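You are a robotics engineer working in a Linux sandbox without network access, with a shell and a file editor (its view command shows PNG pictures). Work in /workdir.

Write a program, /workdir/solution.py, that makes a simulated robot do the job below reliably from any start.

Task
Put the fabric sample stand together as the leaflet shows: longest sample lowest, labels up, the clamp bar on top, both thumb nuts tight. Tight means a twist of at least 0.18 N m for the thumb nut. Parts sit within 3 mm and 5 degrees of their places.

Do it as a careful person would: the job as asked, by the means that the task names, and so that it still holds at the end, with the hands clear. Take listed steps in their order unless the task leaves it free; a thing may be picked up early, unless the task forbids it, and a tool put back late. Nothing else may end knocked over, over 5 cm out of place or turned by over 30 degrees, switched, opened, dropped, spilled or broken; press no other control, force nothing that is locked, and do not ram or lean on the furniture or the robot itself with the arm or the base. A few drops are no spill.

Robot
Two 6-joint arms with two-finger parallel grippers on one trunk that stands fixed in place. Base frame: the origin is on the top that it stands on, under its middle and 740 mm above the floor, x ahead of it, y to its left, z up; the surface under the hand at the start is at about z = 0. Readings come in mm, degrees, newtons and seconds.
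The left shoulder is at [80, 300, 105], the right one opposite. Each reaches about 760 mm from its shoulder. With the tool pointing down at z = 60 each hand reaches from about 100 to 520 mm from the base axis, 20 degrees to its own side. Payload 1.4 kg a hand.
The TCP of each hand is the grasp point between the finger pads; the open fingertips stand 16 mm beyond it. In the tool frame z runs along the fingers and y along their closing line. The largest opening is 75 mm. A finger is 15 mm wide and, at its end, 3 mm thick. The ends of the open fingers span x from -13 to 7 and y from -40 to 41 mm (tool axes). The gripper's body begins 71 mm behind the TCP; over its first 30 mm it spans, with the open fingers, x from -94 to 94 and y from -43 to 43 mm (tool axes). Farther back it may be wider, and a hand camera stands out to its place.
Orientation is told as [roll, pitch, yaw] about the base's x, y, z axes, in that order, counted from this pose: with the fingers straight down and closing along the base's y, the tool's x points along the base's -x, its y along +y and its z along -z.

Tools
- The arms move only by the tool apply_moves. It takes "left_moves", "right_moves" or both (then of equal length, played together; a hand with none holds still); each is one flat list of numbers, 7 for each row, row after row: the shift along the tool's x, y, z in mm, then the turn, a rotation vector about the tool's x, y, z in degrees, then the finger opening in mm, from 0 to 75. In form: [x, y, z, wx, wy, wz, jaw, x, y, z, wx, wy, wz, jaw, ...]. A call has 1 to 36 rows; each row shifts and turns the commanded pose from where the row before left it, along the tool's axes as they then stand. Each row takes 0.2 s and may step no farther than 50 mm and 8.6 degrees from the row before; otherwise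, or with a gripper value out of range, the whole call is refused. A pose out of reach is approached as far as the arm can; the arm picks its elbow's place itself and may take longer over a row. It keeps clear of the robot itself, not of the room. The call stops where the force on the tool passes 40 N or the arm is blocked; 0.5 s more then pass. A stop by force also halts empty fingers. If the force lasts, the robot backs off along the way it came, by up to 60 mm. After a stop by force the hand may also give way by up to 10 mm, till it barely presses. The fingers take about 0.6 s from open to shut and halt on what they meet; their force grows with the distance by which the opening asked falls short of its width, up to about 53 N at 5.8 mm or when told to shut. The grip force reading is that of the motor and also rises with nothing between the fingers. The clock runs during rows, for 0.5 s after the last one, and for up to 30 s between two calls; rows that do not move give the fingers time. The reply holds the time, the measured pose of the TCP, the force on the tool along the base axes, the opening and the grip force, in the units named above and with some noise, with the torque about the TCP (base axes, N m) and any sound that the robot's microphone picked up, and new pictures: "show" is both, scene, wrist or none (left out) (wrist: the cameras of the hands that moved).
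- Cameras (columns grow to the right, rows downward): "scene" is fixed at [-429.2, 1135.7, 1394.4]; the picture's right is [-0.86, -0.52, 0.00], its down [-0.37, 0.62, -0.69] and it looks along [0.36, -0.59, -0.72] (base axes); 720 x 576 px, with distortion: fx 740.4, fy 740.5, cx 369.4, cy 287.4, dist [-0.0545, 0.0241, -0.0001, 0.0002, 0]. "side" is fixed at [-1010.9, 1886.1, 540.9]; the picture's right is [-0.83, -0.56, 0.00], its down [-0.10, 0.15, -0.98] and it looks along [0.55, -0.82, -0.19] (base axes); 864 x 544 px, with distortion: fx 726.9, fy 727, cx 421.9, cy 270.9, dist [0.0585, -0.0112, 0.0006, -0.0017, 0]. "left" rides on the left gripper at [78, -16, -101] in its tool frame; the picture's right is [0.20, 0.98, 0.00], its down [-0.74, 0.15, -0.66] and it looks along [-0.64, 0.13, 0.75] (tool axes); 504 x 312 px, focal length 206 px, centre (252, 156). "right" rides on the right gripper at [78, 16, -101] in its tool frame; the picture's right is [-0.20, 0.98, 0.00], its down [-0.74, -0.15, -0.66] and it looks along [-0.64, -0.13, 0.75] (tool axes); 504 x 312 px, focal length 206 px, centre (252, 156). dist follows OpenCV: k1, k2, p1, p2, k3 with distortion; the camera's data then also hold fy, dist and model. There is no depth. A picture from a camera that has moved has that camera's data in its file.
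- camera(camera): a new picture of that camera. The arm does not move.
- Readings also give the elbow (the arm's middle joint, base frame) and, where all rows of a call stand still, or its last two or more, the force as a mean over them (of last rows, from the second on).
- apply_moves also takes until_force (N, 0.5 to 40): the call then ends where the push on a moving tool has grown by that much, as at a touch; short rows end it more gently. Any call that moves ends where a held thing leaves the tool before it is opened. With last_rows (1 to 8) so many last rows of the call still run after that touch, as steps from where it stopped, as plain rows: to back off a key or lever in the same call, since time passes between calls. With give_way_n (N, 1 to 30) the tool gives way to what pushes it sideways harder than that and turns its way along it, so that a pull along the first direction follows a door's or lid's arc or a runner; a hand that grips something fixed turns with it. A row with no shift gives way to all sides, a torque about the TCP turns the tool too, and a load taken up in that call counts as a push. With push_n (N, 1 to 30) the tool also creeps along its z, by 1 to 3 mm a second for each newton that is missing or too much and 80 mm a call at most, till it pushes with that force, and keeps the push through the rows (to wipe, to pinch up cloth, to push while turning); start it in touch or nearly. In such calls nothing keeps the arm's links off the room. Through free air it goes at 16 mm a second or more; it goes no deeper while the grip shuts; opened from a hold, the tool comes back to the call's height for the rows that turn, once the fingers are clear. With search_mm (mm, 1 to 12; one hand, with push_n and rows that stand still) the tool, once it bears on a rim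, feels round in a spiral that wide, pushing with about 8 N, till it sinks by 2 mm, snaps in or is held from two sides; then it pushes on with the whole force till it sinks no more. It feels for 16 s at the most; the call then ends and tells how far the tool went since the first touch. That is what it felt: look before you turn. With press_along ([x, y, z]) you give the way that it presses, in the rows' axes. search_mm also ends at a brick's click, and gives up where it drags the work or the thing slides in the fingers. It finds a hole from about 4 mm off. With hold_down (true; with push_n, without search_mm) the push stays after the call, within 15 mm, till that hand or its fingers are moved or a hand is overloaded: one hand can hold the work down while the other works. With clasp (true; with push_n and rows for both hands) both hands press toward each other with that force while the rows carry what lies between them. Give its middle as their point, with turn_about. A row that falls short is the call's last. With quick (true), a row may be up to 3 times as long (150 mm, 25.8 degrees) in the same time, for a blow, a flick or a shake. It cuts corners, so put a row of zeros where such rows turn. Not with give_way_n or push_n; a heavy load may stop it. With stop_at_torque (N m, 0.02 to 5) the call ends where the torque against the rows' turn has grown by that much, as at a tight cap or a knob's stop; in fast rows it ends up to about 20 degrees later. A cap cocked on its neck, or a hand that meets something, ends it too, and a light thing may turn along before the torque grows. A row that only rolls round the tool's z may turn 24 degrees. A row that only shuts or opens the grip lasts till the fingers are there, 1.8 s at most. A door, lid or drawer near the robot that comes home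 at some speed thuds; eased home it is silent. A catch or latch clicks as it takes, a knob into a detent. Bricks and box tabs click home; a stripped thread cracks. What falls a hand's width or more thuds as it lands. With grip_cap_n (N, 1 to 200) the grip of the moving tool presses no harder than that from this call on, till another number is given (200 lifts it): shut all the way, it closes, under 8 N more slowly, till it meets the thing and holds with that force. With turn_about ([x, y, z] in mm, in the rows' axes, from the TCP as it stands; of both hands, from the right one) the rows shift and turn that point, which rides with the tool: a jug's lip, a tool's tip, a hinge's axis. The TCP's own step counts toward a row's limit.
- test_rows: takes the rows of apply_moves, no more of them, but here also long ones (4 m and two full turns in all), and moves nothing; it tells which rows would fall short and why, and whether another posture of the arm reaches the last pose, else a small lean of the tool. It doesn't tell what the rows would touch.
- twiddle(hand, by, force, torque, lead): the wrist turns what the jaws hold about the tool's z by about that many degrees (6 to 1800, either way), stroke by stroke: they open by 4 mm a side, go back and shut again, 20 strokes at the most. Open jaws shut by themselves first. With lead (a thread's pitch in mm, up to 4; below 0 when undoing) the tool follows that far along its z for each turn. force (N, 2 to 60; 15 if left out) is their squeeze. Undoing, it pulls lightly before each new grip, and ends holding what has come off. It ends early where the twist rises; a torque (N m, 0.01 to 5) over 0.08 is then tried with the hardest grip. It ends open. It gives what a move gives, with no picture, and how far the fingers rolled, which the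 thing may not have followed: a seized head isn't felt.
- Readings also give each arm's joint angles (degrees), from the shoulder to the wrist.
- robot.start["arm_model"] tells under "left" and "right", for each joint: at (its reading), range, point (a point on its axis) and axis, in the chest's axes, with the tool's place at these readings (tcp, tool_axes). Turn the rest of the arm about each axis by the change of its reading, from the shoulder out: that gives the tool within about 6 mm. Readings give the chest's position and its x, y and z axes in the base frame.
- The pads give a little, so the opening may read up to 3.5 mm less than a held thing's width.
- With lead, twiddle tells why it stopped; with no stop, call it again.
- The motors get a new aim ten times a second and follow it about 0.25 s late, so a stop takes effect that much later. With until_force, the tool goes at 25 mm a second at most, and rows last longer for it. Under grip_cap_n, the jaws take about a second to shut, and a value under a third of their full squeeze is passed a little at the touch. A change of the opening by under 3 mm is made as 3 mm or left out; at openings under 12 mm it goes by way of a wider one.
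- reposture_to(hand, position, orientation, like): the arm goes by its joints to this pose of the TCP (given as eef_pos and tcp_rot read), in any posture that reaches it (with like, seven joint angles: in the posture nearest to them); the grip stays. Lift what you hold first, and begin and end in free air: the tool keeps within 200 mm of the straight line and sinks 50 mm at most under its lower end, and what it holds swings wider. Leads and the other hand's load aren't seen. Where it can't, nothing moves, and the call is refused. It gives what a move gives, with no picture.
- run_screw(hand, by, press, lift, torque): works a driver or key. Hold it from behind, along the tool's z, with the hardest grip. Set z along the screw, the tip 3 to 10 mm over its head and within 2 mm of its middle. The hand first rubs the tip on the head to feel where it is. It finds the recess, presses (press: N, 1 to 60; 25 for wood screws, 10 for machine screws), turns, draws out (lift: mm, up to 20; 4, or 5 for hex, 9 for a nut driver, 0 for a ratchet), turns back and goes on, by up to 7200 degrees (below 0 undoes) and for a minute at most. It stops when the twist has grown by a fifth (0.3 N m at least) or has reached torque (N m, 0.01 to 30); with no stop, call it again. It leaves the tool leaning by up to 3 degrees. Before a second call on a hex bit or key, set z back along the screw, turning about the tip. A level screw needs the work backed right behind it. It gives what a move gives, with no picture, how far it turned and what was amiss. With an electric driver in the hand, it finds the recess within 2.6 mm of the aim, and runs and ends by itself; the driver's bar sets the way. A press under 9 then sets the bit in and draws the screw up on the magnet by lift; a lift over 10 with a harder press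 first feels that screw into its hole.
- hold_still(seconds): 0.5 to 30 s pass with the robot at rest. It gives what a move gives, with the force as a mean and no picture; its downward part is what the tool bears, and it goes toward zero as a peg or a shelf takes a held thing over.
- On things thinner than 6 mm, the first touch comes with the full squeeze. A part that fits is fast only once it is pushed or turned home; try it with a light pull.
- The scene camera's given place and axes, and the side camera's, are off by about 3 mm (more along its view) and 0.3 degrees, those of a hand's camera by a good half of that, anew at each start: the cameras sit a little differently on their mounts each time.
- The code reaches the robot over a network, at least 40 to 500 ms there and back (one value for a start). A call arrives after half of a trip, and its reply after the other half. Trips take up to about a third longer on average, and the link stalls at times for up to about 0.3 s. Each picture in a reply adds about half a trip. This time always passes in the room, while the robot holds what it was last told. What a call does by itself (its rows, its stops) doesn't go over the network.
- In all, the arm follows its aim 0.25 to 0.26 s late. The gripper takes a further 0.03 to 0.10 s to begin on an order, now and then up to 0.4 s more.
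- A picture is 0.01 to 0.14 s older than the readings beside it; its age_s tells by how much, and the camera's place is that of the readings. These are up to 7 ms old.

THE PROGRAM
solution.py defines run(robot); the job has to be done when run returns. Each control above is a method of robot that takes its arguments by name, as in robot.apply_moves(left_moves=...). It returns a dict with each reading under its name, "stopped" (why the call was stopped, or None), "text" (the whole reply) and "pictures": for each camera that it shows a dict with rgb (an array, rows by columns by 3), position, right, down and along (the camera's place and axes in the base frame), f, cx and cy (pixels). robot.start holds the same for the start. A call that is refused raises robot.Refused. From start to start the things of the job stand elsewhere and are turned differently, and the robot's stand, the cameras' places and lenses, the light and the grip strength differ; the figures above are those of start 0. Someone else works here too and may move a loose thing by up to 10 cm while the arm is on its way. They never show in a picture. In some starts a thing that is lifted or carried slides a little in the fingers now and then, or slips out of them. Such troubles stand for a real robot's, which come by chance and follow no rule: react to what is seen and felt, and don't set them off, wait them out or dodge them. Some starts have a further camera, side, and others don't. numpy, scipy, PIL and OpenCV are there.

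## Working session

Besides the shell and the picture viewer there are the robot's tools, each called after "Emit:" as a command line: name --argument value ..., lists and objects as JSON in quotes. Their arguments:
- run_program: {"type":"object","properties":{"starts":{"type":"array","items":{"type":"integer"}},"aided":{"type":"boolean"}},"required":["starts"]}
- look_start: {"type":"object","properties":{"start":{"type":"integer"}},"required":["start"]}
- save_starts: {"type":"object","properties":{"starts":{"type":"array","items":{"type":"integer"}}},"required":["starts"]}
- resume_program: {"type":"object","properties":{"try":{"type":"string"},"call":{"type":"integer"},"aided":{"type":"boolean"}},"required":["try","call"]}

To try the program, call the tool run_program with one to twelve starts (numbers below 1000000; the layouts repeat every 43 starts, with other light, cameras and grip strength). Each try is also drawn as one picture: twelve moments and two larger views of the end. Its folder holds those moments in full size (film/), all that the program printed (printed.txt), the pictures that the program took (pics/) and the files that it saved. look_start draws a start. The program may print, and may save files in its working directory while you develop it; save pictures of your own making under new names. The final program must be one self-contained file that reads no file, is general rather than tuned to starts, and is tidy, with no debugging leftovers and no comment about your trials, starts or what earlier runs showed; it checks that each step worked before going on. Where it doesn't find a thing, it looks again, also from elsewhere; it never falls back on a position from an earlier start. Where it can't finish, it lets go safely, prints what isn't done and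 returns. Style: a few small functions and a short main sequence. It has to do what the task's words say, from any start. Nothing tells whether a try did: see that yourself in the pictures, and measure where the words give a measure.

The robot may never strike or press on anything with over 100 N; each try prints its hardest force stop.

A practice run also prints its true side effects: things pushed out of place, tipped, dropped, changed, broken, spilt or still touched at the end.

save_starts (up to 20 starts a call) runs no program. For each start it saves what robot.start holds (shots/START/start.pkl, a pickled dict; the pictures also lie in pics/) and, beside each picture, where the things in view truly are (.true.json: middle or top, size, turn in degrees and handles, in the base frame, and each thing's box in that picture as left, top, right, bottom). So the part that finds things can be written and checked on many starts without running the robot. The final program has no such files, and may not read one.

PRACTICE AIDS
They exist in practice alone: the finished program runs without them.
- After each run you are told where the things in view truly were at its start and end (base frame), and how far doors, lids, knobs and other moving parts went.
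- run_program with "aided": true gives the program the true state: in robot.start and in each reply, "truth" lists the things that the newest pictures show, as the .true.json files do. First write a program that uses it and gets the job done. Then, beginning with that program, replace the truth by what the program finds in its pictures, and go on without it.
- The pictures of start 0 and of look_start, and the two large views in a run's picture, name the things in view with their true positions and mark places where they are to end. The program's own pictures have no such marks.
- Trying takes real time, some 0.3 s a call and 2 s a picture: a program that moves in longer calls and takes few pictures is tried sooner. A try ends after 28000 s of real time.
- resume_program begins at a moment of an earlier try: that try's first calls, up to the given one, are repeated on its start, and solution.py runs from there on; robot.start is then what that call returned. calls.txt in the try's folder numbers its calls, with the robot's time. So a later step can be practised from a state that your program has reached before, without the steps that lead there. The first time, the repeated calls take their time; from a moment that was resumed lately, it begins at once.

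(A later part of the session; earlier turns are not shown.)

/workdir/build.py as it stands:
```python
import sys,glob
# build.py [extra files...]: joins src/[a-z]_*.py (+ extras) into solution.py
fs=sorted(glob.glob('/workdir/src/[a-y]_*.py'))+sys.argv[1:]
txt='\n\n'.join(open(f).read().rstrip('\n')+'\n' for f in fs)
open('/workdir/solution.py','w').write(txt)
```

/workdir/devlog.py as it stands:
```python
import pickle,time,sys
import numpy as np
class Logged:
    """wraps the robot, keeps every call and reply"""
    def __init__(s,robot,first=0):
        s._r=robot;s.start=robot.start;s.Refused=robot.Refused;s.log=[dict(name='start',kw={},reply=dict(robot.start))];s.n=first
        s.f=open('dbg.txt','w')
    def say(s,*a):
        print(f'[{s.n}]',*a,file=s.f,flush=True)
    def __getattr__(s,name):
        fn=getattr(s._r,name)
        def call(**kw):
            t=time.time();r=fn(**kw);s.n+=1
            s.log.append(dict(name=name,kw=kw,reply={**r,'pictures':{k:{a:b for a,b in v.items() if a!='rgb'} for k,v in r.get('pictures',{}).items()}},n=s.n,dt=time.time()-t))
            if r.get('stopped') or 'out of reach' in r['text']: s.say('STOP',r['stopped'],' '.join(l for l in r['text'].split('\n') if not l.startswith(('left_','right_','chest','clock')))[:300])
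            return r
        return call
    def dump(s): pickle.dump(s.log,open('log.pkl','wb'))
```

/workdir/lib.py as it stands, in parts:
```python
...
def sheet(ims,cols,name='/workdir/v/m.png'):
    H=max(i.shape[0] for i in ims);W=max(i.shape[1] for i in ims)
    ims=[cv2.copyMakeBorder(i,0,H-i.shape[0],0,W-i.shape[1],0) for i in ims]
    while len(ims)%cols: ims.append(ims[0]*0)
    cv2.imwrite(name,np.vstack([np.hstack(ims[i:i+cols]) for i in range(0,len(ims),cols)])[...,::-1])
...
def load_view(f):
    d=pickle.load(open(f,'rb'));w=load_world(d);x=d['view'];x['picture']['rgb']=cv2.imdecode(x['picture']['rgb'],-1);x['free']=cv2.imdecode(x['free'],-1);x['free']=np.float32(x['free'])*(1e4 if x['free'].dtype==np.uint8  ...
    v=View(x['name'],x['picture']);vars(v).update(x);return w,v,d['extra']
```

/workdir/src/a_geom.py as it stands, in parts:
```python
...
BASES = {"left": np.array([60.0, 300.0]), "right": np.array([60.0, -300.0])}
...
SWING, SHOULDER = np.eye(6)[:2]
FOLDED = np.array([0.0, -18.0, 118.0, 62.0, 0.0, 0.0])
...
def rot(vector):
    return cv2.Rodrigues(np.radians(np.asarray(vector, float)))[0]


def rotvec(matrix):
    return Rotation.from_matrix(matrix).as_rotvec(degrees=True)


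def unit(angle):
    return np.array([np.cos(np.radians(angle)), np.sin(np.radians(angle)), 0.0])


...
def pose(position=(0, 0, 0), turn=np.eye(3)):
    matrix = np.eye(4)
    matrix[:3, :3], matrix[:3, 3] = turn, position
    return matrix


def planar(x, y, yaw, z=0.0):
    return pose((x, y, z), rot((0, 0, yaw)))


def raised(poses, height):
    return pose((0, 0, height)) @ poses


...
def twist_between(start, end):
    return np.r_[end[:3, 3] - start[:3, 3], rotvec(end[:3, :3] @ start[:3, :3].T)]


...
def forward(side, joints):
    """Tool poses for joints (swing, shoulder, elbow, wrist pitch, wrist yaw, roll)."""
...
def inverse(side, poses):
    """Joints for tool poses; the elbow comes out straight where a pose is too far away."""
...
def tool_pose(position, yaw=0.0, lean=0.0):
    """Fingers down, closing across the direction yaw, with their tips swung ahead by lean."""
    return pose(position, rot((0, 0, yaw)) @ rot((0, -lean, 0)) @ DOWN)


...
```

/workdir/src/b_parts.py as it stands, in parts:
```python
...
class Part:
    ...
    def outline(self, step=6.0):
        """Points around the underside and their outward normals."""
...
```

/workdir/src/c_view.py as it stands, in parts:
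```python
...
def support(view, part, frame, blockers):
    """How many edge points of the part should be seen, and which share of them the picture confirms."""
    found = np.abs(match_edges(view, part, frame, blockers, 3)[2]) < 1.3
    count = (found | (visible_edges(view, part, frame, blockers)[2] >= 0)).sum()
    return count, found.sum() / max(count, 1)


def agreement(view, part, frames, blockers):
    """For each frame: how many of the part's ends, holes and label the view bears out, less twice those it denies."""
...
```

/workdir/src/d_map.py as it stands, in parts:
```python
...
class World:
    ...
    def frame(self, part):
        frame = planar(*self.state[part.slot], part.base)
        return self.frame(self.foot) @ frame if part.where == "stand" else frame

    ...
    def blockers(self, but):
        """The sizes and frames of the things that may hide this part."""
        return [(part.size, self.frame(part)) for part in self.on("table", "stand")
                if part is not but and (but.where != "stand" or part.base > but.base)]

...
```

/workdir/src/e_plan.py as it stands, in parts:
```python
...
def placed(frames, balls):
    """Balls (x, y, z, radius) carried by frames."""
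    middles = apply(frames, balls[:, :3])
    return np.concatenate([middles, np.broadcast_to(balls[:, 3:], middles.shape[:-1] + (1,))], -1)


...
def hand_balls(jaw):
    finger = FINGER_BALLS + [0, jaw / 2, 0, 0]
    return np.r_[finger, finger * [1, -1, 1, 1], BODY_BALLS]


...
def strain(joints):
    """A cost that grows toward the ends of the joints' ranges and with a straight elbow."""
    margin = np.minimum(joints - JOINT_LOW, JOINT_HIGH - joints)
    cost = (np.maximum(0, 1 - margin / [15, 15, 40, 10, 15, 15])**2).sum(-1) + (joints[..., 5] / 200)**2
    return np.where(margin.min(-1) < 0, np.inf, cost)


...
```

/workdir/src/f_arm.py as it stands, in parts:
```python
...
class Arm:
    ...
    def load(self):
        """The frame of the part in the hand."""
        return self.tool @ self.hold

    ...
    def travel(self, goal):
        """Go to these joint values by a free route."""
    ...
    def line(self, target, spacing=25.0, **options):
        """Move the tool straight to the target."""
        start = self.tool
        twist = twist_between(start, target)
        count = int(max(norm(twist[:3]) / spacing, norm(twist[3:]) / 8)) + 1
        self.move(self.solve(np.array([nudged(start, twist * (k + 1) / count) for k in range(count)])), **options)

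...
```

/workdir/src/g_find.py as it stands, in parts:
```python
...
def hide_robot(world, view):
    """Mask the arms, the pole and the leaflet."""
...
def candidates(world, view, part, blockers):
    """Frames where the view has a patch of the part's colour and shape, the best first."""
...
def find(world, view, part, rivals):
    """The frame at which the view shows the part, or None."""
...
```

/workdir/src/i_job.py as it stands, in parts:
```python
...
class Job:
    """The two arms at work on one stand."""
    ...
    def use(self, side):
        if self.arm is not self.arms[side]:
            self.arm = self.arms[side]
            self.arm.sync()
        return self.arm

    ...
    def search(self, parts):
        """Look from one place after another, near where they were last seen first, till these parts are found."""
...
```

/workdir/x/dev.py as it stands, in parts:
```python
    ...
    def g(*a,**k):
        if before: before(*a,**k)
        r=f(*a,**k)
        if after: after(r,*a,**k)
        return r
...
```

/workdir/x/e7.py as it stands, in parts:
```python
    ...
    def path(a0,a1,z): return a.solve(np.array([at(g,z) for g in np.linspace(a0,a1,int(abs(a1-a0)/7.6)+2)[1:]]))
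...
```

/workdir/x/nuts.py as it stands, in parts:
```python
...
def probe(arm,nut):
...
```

```bash
cd /workdir && export OMP_NUM_THREADS=1 OPENBLAS_NUM_THREADS=1 && cat > x/probe.py <<'EOF'
def main(robot):
    job=Job(robot);w=job.world;rng=np.random.default_rng(1);out=[];side='left'
    job.use('right').travel(FOLDED-SWING*40);job.use('left').travel(FOLDED+SHOULDER*15-np.eye(6)[2]*20)
    cur=job.arm.command
    for base,count in ((BASES['left'],330),(BASES['right'],120)):
        n=0
        while n<count:
            own=base[1]>0
            ang=rng.uniform(-120,120) if own else rng.uniform(10,110);z=rng.choice([16,16,16,50,100]);T=tool_pose((*(base+rng.uniform(60,100)*unit(ang)[:2]),z),rng.uniform(-180,180),rng.choice([-20,-10,0,8,15,24,33]))
            P=[pose((170-10*k)*unit(ang))@T for k in range(18)];P=[p for p in P if np.isfinite(strain(inverse(side,p))) and norm(p[:2,3])>150]
            if len(P)<10 or norm(P[0][:2,3]-base)<220: continue
            n+=1;H=raised(P[0],60)
            P=[cur,*forward(side,np.linspace(inverse(side,cur),inverse(side,H),4)[1:]),*P]
            rows=[]
            for a,b in zip(P,P[1:]):
                c=inv(a)@b;rows+=[*c[:3,3],*rotvec(c[:3,:3]),68]
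            try: t=robot._r.test_rows(**{side+'_moves':rows})['text']
            except robot.Refused as e: t='REFUSED '+str(e)
            out.append((own,np.array(P),t))
    pickle.dump((out,w.postures),open('probe.pkl','wb'))
EOF
python3 build.py x/dev.py x/probe.py; cat > t/lf2.py <<'EOF'
import sys;sys.path.insert(0,'/workdir')
from lib import *
ims=[]
for f in ('221/o0450','221/o0452','233/o0166','249/o0206'):
    import os
    f='runs/029_start'+f+'.pkl'
    if not os.path.exists(f): continue
    w,v,_=load_view(f);F=w.frame(w.foot);hide_robot(w,v);p=w.foot
    B=w.blockers(p);print([twist_between(F,c)[[0,1,5]] for c in candidates(w,v,p,[])],support(v,p,F,B),len(p.outline()[0]),agreement(v,p,F[None],B),find(w,v,p,[]) is not None)
EOF
python3 t/lf2.py
```

```text
[] (np.int64(51), np.float64(0.9019607843137255)) 126 [0.86] False
[] (np.int64(37), np.float64(1.0)) 126 [-1.17] False
[] (np.int64(79), np.float64(1.0)) 126 [0.92] False
```

Emit:
run_program --starts '[216]' --aided true

```text
start 216: the program ran to its end; ended at 40 s after 454 calls; force stops 0; side effects: none; picture: runs/030_start216/film.png
truly, at the start (base frame, mm): fabric sample middle [307.0, -271.0, 4.0], turned -85.0 degrees; fabric sample middle [313.0, 112.0, 4.0], turned -84.0 degrees; fabric sample middle [296.0, 357.0, 4.0], turned -126.0 degrees; fabric sample middle [466.0, -163.0, 4.0], turned 105.0 degrees; fabric sample middle [429.0, 213.0, 4.0], turned -80.0 degrees; fabric sample middle [154.0, -409.0, 4.0], turned -164.0 degrees; fabric sample middle [508.0, -434.0, 4.0], turned 69.0 degrees; clamp bar middle [276.0, -180.0, 5.0], turned 106.0 degrees; thumb nut middle [102.0, 182.0, 9.0], turned 171.0 degrees; thumb nut middle [502.0, 55.0, 9.0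], turned 63.0 degrees; sample stand foot middle [365.0, -30.0, 49.0], turned -90.0 degrees; sample stand leaflet middle [686.0, -22.0, 133.0], turned -89.0 degrees
truly, at the end (base frame, mm): fabric sample middle [307.0, -271.0, 4.0], turned -85.0 degrees; fabric sample middle [313.0, 112.0, 4.0], turned -84.0 degrees; fabric sample middle [296.0, 357.0, 4.0], turned -126.0 degrees; fabric sample middle [466.0, -163.0, 4.0], turned 105.0 degrees; fabric sample middle [429.0, 213.0, 4.0], turned -80.0 degrees; fabric sample middle [154.0, -409.0, 4.0], turned -164.0 degrees; fabric sample middle [508.0, -434.0, 4.0], turned 69.0 degrees; clamp bar middle [276.0, -180.0, 5.0], turned 106.0 degrees; thumb nut middle [102.0, 182.0, 9.0], turned 171.0 degrees; thumb nut middle [502.0, 55.0, 9.0], turned 63.0 degrees; sample stand foot middle [365.0, -30.0, 49.0], turned -90.0 degrees
```

```bash
cd /workdir && export OMP_NUM_THREADS=1 OPENBLAS_NUM_THREADS=1 && cat > t/base.py <<'EOF'
import sys;sys.path.insert(0,'/workdir')
from lib import *
import re
out,post=pickle.load(open('runs/030_start216/probe.pkl','rb'));B={0:[],1:[]};OK={0:[],1:[]}
for own,P,t in out:
    m=re.search(r"row (\d+): the arm would meet the robot's body; short by ([\d.]+)",t)
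    if m and int(m[1])>5:
        k=int(m[1]);d=P[k-1][:3,3]-P[k][:3,3];B[own].append(pose(d/norm(d)*min(10,float(m[2])))@P[k])
    elif 'short' not in t: OK[own].append(P[-1])
if __name__=='__main__':
  print([len(x) for x in (*B.values(),*OK.values())])
  np.set_printoptions(precision=0)
  ims=[]
  for own in (1,0):
    # hand balls in the frame of the swung base: none may lie inside the housing
    pts=[]
    for T in B[own]+OK[own]:
        q=inverse('left',T);H=placed(T,hand_balls(68));sw=q[0] if own else post['right'][0]
        pts.append(placed(inv(planar(*BASES['left' if own else 'right'],sw)),H))
    pts=np.array(pts);nb=len(B[own])
    from scipy.optimize import minimize
    def gaps(x,pts):
        b=np.abs(pts[...,:3]-[x[0],0,0])-[x[1],x[2],x[3]];return (norm(np.maximum(b,0),axis=-1)+np.minimum(b.max(-1),0)-pts[...,3]-x[4])
    r=minimize(lambda x:np.abs(gaps(x,pts[:nb]).min(1)).mean(),[20,30,30,130,20],method='Powell');g=gaps(r.x,pts[:nb])
    print(own,r.x,np.percentile(g.min(1),[0,5,25,50,75,95,100]),np.bincount(g.argmin(1)))
    for T,gg,p in sorted(zip(B[own],g,pts),key=lambda r:-r[1].min())[:6]: print('   ',inverse('left',T),gg.min().round(),gg.argmin(),p[gg.argmin()])
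    for ax in ((0,1),(0,2)):
        im=np.full((500,500,3),255,np.uint8)
        for k in range(-100,200,50): cv2.line(im,(200+2*k,0),(200+2*k,500),(220,)*3);cv2.line(im,(0,(250 if ax[1]==1 else 480)-2*k),(500,(250 if ax[1]==1 else 480)-2*k),(220,)*3)
        for gg,p in zip(g,pts):
            b=p[gg.argmin()];cv2.circle(im,(int(200+2*b[0]),int((250 if ax[1]==1 else 480)-2*b[ax[1]])),2,(255,0,0) if b[3]==20 else (0,0,255),-1)
        ims.append(im)
  sheet(ims,4)
EOF
python3 t/base.py; python3 -c "
from lib import *
print(hand_balls(68)[[0,10,20,32,33,34]])"
```

```text
[62, 299, 24, 12]
1 [ 18.  31.  -3. 118.  24.] [-31. -19.  -5.  -0.  14.  34.  42.] [ 0  4  0  0  3  3 14 28 12  4  0  1  0  0  0  6  9 31 12  9  2  0  0  1  2  0  0  1 19  0  1 16 63 55  3]
    [ 69.  -5. 142.  53.  17. -58.] 42.0 17 [114.  46.  58.  15.]
    [-95. -11. 147.  48.  20. -79.] 42.0 18 [124.  25.  51.  14.]
    [ 82. -16. 146.  49. -10.  91.] 39.0 9 [122.  15.  65.  13.]
    [-74. -19. 149.  17.   5.   8.] 38.0 33 [131.   4.  58.  20.]
    [ 83. -28. 131.  77.  -0.  -0.] 38.0 11 [100. -35.  86.   2.]
    [ 87. -10. 146.  50. -19.  72.] 37.0 8 [121. -18.  51.  14.]
0 [-22. 223.  56.  40.  39.] [-32. -19.  -8.   0.   6.  12.  52.] [ 2  0  0  0  0  0  1  0  0  4  6  1  4  0  4  2  6 16  5  4  0  0  0  0  0  0  0  0  0  0  0  0  7]
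    [-83.  14. 118.  17.  11.  17.] 52.0 16 [-109.  159.   66.   15.]
    [-79.  31.  94.  22.  -3.  -4.] 14.0 14 [-43. 118.  39.   9.]
    [ -76.   50.   59.   79.  -32. -105.] 13.0 6 [-18. 118.  66.  15.]
    [-79.  33.  91.  27. -14. -23.] 12.0 10 [-48. 109.   9.   2.]
    [-82.  42.  74.  62.  10. -99.] 12.0 9 [-31. 114.  65.  13.]
    [-82.  27. 100.  21.   5.   8.] 12.0 16 [-68. 116.  66.  15.]
[[  -9.    35.5   14.     2. ]
 [  -9.   -35.5   14.     2. ]
 [ -78.   -48.   -86.    15. ]
 [  78.   -16.  -101.    20. ]
 [  78.    16.  -101.    20. ]
 [  35.     0.  -105.    15. ]]
```

```bash
cd /workdir && export OMP_NUM_THREADS=1 OPENBLAS_NUM_THREADS=1 && cat > t/base2.py <<'EOF'
import sys;sys.path.insert(0,'/workdir/t')
from base import *
from scipy.optimize import minimize
np.set_printoptions(precision=0)
S=[(T,own) for own in(1,0) for T in B[own]];nb=len(S);S+=[(T,own) for own in(1,0) for T in OK[own]]
fix=np.array([placed(pose((*-BASES['left' if o else 'right'],0))@T,hand_balls(68)) for T,o in S])
Q=np.array([inverse('left',T) if o else post['right'] for T,o in S])
sw=np.array([placed(planar(0,0,-q[0]),f) for q,f in zip(Q,fix)])
up=np.array([placed(inv(pose((20,0,105),rot((0,q[1],0)))),f) for q,f in zip(Q,sw)])
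def bx(p,c,h,r):
    b=np.abs(p[...,:3]-c)-np.abs(h);return norm(np.maximum(b,0),axis=-1)+np.minimum(b.max(-1),0)-p[...,3]-r
def G(x): return np.array([bx(fix,[0,0,0],x[0:3],x[3]),bx(sw,[x[4],0,x[5]],x[6:9],x[9]),bx(up,[0,0,100],[x[10],x[11],100],x[12])])
def loss(x):
    g=G(x).min((0,2));return np.abs(g[:nb]).mean()+np.maximum(g[:nb],0).mean()+np.maximum(-g[nb:],0).mean()*.2
best=min((minimize(loss,np.array([20,80,10,30,15,100,20,20,20,25,10,10,25.])+np.random.default_rng(k).normal(0,6,13),method='Powell') for k in range(4)),key=lambda r:r.fun)
x=best.x;g=G(x);print(x,best.fun,np.percentile(g.min((0,2))[:nb],[0,5,25,50,75,95,100]),np.bincount(g.min(2).argmin(0)))
gg=g.min(0)
for i in np.argsort(-gg.min(1)[:nb])[:8]: print(S[i][1],Q[i],gg[i].min().round(),gg[i].argmin(),fix[i,gg[i].argmin()])
T=forward('left',[-86.6,-21.,133.9,66.5,-1.1,-36.9]);f=placed(pose((-60,-300,0))@T,hand_balls(68))[None];fix=f;sw=placed(planar(0,0,86.6),f[0])[None];up=placed(inv(pose((20,0,105),rot((0,-21,0)))),sw[0])[None]
print(G(x).min(2).ravel(),G(x).argmin(2).ravel())
EOF
python3 t/base2.py
```

```text
[ 61. 128.  61. -15.  45. 100.  25.  14.  26.  -1.  52.  48. -19.] 6.299135370265665 [-31. -13.  -5.  -1.   1.   7.  57.] [178 169  50]
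0 [-40. -18. 118.  62.  -1.   0.] 57.0 18 [ 24. 176.  88.  14.]
0 [-40. -18. 118.  62.  -1.   0.] 17.0 18 [  1. 124.  77.  14.]
0 [-40. -18. 118.  62.  -1.   0.] 16.0 16 [  9. 144.  64.  15.]
0 [-40. -18. 118.  62.  -1.   0.] 16.0 16 [ 24. 143.  64.  15.]
0 [-40. -18. 118.  62.  -1.   0.] 12.0 10 [  4. 127.   7.   2.]
1 [117. -36. 135.  59.  -9. -22.] 11.0 32 [-44.  44. 161.  20.]
1 [ 68. -21. 147.  54.  -0.  99.] 10.0 6 [71. 95. 61. 15.]
1 [ 79. -18. 143.  65. -17.  60.] 10.0 4 [64. 76. 62.  9.]
[ 9. 30. 19.] [11 17 32]
```

```bash
cd /workdir && ls && wc -l src/*
```

```text
__pycache__
build.py
ck
dev.py
devlog.py
kin.py
lib.py
pics
runs
shots
solution.py
src
src_bak_1005
start0
t
v
vis.py
x
  136 src/a_geom.py
   66 src/b_parts.py
  222 src/c_view.py
  197 src/d_map.py
  282 src/e_plan.py
  155 src/f_arm.py
  154 src/g_find.py
  244 src/h_skills.py
  134 src/i_job.py
 1590 total
```

```bash
cd /workdir && cat src/a_*.py src/b_*.py
```

```text
"""Put the fabric sample stand together.

The cameras feed one map that holds the places of the parts and the errors of the arms.
Each part is taken by a planned grasp, measured in the hand, and lowered onto the posts.
Lengths are in mm, angles in degrees, forces in newtons.
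"""
from contextlib import suppress
from dataclasses import dataclass
from itertools import product

import cv2
import numpy as np
from numpy.linalg import inv, norm
from scipy.spatial.transform import Rotation

# ---------------------------------------------------------------- geometry and kinematics

DOWN = np.diag([-1.0, 1.0, -1.0])
UP = np.array([0.0, 0.0, 1.0])
BASES = {"left": np.array([60.0, 300.0]), "right": np.array([60.0, -300.0])}
OTHER = {"left": "right", "right": "left"}
SHOULDER_OUT, SHOULDER_HEIGHT = 20.0, 105.1
LINKS = np.array([264.0, 252.24, 74.0])
ELBOW_STRAIGHT = 13.77
WRIST_IN_TOOL = np.array([-44.0, 0.0, -166.3])
JOINT_LOW = np.array([-140.0, -80.0, 26.0, -85.0, -80.0, -111.0])
JOINT_HIGH = np.array([140.0, 110.0, 165.0, 85.0, 80.0, 111.0])
JOINT_ENDS = np.array([147.0, 117.0, 174.0, 87.5, 87.5, 117.5])
LEVERS = np.array([7.5, 7.0, 5.5, 4.2, 3.0, 1.6])
SWING, SHOULDER = np.eye(6)[:2]
FOLDED = np.array([0.0, -18.0, 118.0, 62.0, 0.0, 0.0])
FINGERTIP = 16.0
TIP = np.array([[1, 0, 0, 0], [0, 1, 0, 0], [0, 0, 1, -FINGERTIP], [0, 0, 0, 1]])


def rot(vector):
    return cv2.Rodrigues(np.radians(np.asarray(vector, float)))[0]


def rotvec(matrix):
    return Rotation.from_matrix(matrix).as_rotvec(degrees=True)


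def unit(angle):
    return np.array([np.cos(np.radians(angle)), np.sin(np.radians(angle)), 0.0])


def heading(vector):
    return np.degrees(np.arctan2(vector[..., 1], vector[..., 0]))


def wrap(angle):
    return (angle + 180) % 360 - 180


def pose(position=(0, 0, 0), turn=np.eye(3)):
    matrix = np.eye(4)
    matrix[:3, :3], matrix[:3, 3] = turn, position
    return matrix


def planar(x, y, yaw, z=0.0):
    return pose((x, y, z), rot((0, 0, yaw)))


def raised(poses, height):
    return pose((0, 0, height)) @ poses


def nudged(frame, twist):
    """The frame shifted by twist[:3] and turned about its own origin by twist[3:]."""
    return pose(frame[:3, 3] + twist[:3], rot(twist[3:]) @ frame[:3, :3])


def twist_between(start, end):
    return np.r_[end[:3, 3] - start[:3, 3], rotvec(end[:3, :3] @ start[:3, :3].T)]


def apply(frames, points):
    return np.asarray(points, float) @ np.swapaxes(frames[..., :3, :3], -1, -2) + frames[..., None, :3, 3]


def arm_points(side, joints):
    """Shoulder, elbow, wrist pitch joint and wrist middle for joints of shape (..., 6)."""
    pitch = np.radians(np.cumsum(joints[..., 1:4], -1) - [0, ELBOW_STRAIGHT, 0])
    zero = np.zeros_like(pitch[..., :1])
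    out = SHOULDER_OUT + np.concatenate([zero, np.cumsum(LINKS * np.sin(pitch), -1)], -1)
    up = SHOULDER_HEIGHT + np.concatenate([zero, np.cumsum(LINKS * np.cos(pitch), -1)], -1)
    swing = np.radians(joints[..., :1])
    return np.stack([BASES[side][0] + out * np.cos(swing), BASES[side][1] + out * np.sin(swing), up], -1)


def forward(side, joints):
    """Tool poses for joints (swing, shoulder, elbow, wrist pitch, wrist yaw, roll)."""
    joints = np.asarray(joints, float)
    flat = joints.reshape(-1, 6)
    wrist = np.c_[flat[:, 1:4].sum(1) - 180, flat[:, 4:]]
    turn = Rotation.from_rotvec(flat[:, :1] * UP, degrees=True) * Rotation.from_euler("YXZ", wrist, degrees=True)
    poses = np.tile(np.eye(4), (len(flat), 1, 1))
    poses[:, :3, :3] = turn.as_matrix() @ DOWN
    poses[:, :3, 3] = arm_points(side, flat)[:, 3] - poses[:, :3, :3] @ WRIST_IN_TOOL
    return poses.reshape(joints.shape[:-1] + (4, 4))


def inverse(side, poses):
    """Joints for tool poses; the elbow comes out straight where a pose is too far away."""
    wrist = poses[..., :3, 3] + poses[..., :3, :3] @ WRIST_IN_TOOL
    offset = wrist[..., :2] - BASES[side]
    swing = np.arctan2(offset[..., 1], offset[..., 0])
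    turn = poses[..., :3, :3] @ DOWN
    cos, sin = np.cos(swing)[..., None], np.sin(swing)[..., None]
    along, across = cos * turn[..., 0, :] + sin * turn[..., 1, :], cos * turn[..., 1, :] - sin * turn[..., 0, :]
    pitch = np.arctan2(along[..., 2], turn[..., 2, 2])
    yaw, roll = -np.arcsin(np.clip(across[..., 2], -1, 1)), np.arctan2(across[..., 0], across[..., 1])
    out = norm(offset, axis=-1) - SHOULDER_OUT + LINKS[2] * np.sin(pitch)
    up = wrist[..., 2] - SHOULDER_HEIGHT + LINKS[2] * np.cos(pitch)
    bend = np.arccos(np.clip((out**2 + up**2 - LINKS[0]**2 - LINKS[1]**2) / (2 * LINKS[0] * LINKS[1]), -1, 1))
    shoulder = np.arctan2(out, up) - np.arctan2(LINKS[1] * np.sin(bend), LINKS[0] + LINKS[1] * np.cos(bend))
    elbow = bend + np.radians(ELBOW_STRAIGHT)
    return np.degrees(np.stack([swing, shoulder, elbow, pitch + np.pi - shoulder - elbow, yaw, roll], -1))


def read_pose(reply, side):
    turn = Rotation.from_euler("xyz", reply[side + "_tcp_rot"], degrees=True).as_matrix()
    return pose(reply[side + "_eef_pos"], turn @ DOWN)


def tool_pose(position, yaw=0.0, lean=0.0):
    """Fingers down, closing across the direction yaw, with their tips swung ahead by lean."""
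    return pose(position, rot((0, 0, yaw)) @ rot((0, -lean, 0)) @ DOWN)


def sensitivity(function, at, step=0.05):
    """Columns: the twist of the frame function(at) for a unit change of each entry of at."""
    frame = function(at)
    return np.array([twist_between(frame, function(at + step * one)) / step for one in np.eye(len(at))]).T
# ---------------------------------------------------------------- the parts

HOLE_FROM_END, HOLE_SPACING, LABEL_FROM_END = 22.0, 58.0, 8.0
NUT_LEAD_IN, NUT_CHAMFER = 6.5, 1.0
POSTS = np.array([[42.0, 0.0, 98.0], [100.0, 0.0, 98.0]])


@dataclass(eq=False)
class Part:
    """A part of the stand. Its frame lies in the middle of its underside, x toward its holes."""
    name: str
    kind: str
    size: tuple
    colour: tuple
    where: str = "lost"
    base: float = 0.0
    slot: slice = None
    tried: tuple = ()
    tight: bool = False

    @property
    def done(self):
        return self.where == "stand" and (self.tight or self.kind != "nut")

    @property
    def faint(self):
        """Whether the part is nearly as pale as the table and its label."""
        return min(self.colour) > 0.8

    @property
    def holes(self):
        far = self.size[0] / 2 - HOLE_FROM_END
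        holes = np.array([[far - HOLE_SPACING, 0, self.size[2]], [far, 0, self.size[2]]])
        return holes if self.kind in ("sample", "bar") else holes[:0]

    def outline(self, step=6.0):
        """Points around the underside and their outward normals."""
        half = np.array([*self.size[:2], 0]) / 2
        if self.kind == "nut":
            normals = np.array([unit(angle) for angle in range(0, 360, 12)])
            return normals * (half - NUT_CHAMFER), normals
        points, normals = [], []
        for angle in range(0, 360, 90):
            normal, tangent = unit(angle), unit(angle + 90)
            reach = abs(tangent @ half) - 4
            for along in np.linspace(-reach, reach, int(2 * reach / step) + 2):
                points.append(normal * half + tangent * along)
                normals.append(normal)
        return np.array(points), np.array(normals)


def kit():
    """The foot and the parts in the leaflet's order, with their colours as parts of the table's."""
    return [
        Part("foot", "foot", (280, 95.4, 19.2), (0.35, 0.36, 0.385)),
        Part("navy sample", "sample", (250, 50, 8), (0.30, 0.35, 0.51)),
        Part("teal sample", "sample", (229, 50, 8), (0.30, 0.60, 0.68)),
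        Part("green sample", "sample", (208, 50, 8), (0.50, 0.60, 0.42)),
        Part("yellow sample", "sample", (187, 50, 8), (1.02, 0.89, 0.29)),
        Part("red sample", "sample", (166, 50, 8), (0.87, 0.43, 0.365)),
        Part("beige sample", "sample", (145, 50, 8), (0.97, 0.93, 0.87)),
        Part("grey sample", "sample", (124, 50, 8), (0.67, 0.675, 0.74)),
        Part("clamp bar", "bar", (102, 50, 10), (0.50, 0.37, 0.31)),
        Part("first thumb nut", "nut", (26.6, 26.6, 16.6), (0.80, 0.63, 0.30)),
        Part("second thumb nut", "nut", (26.6, 26.6, 16.6), (0.80, 0.63, 0.30)),
    ]
```

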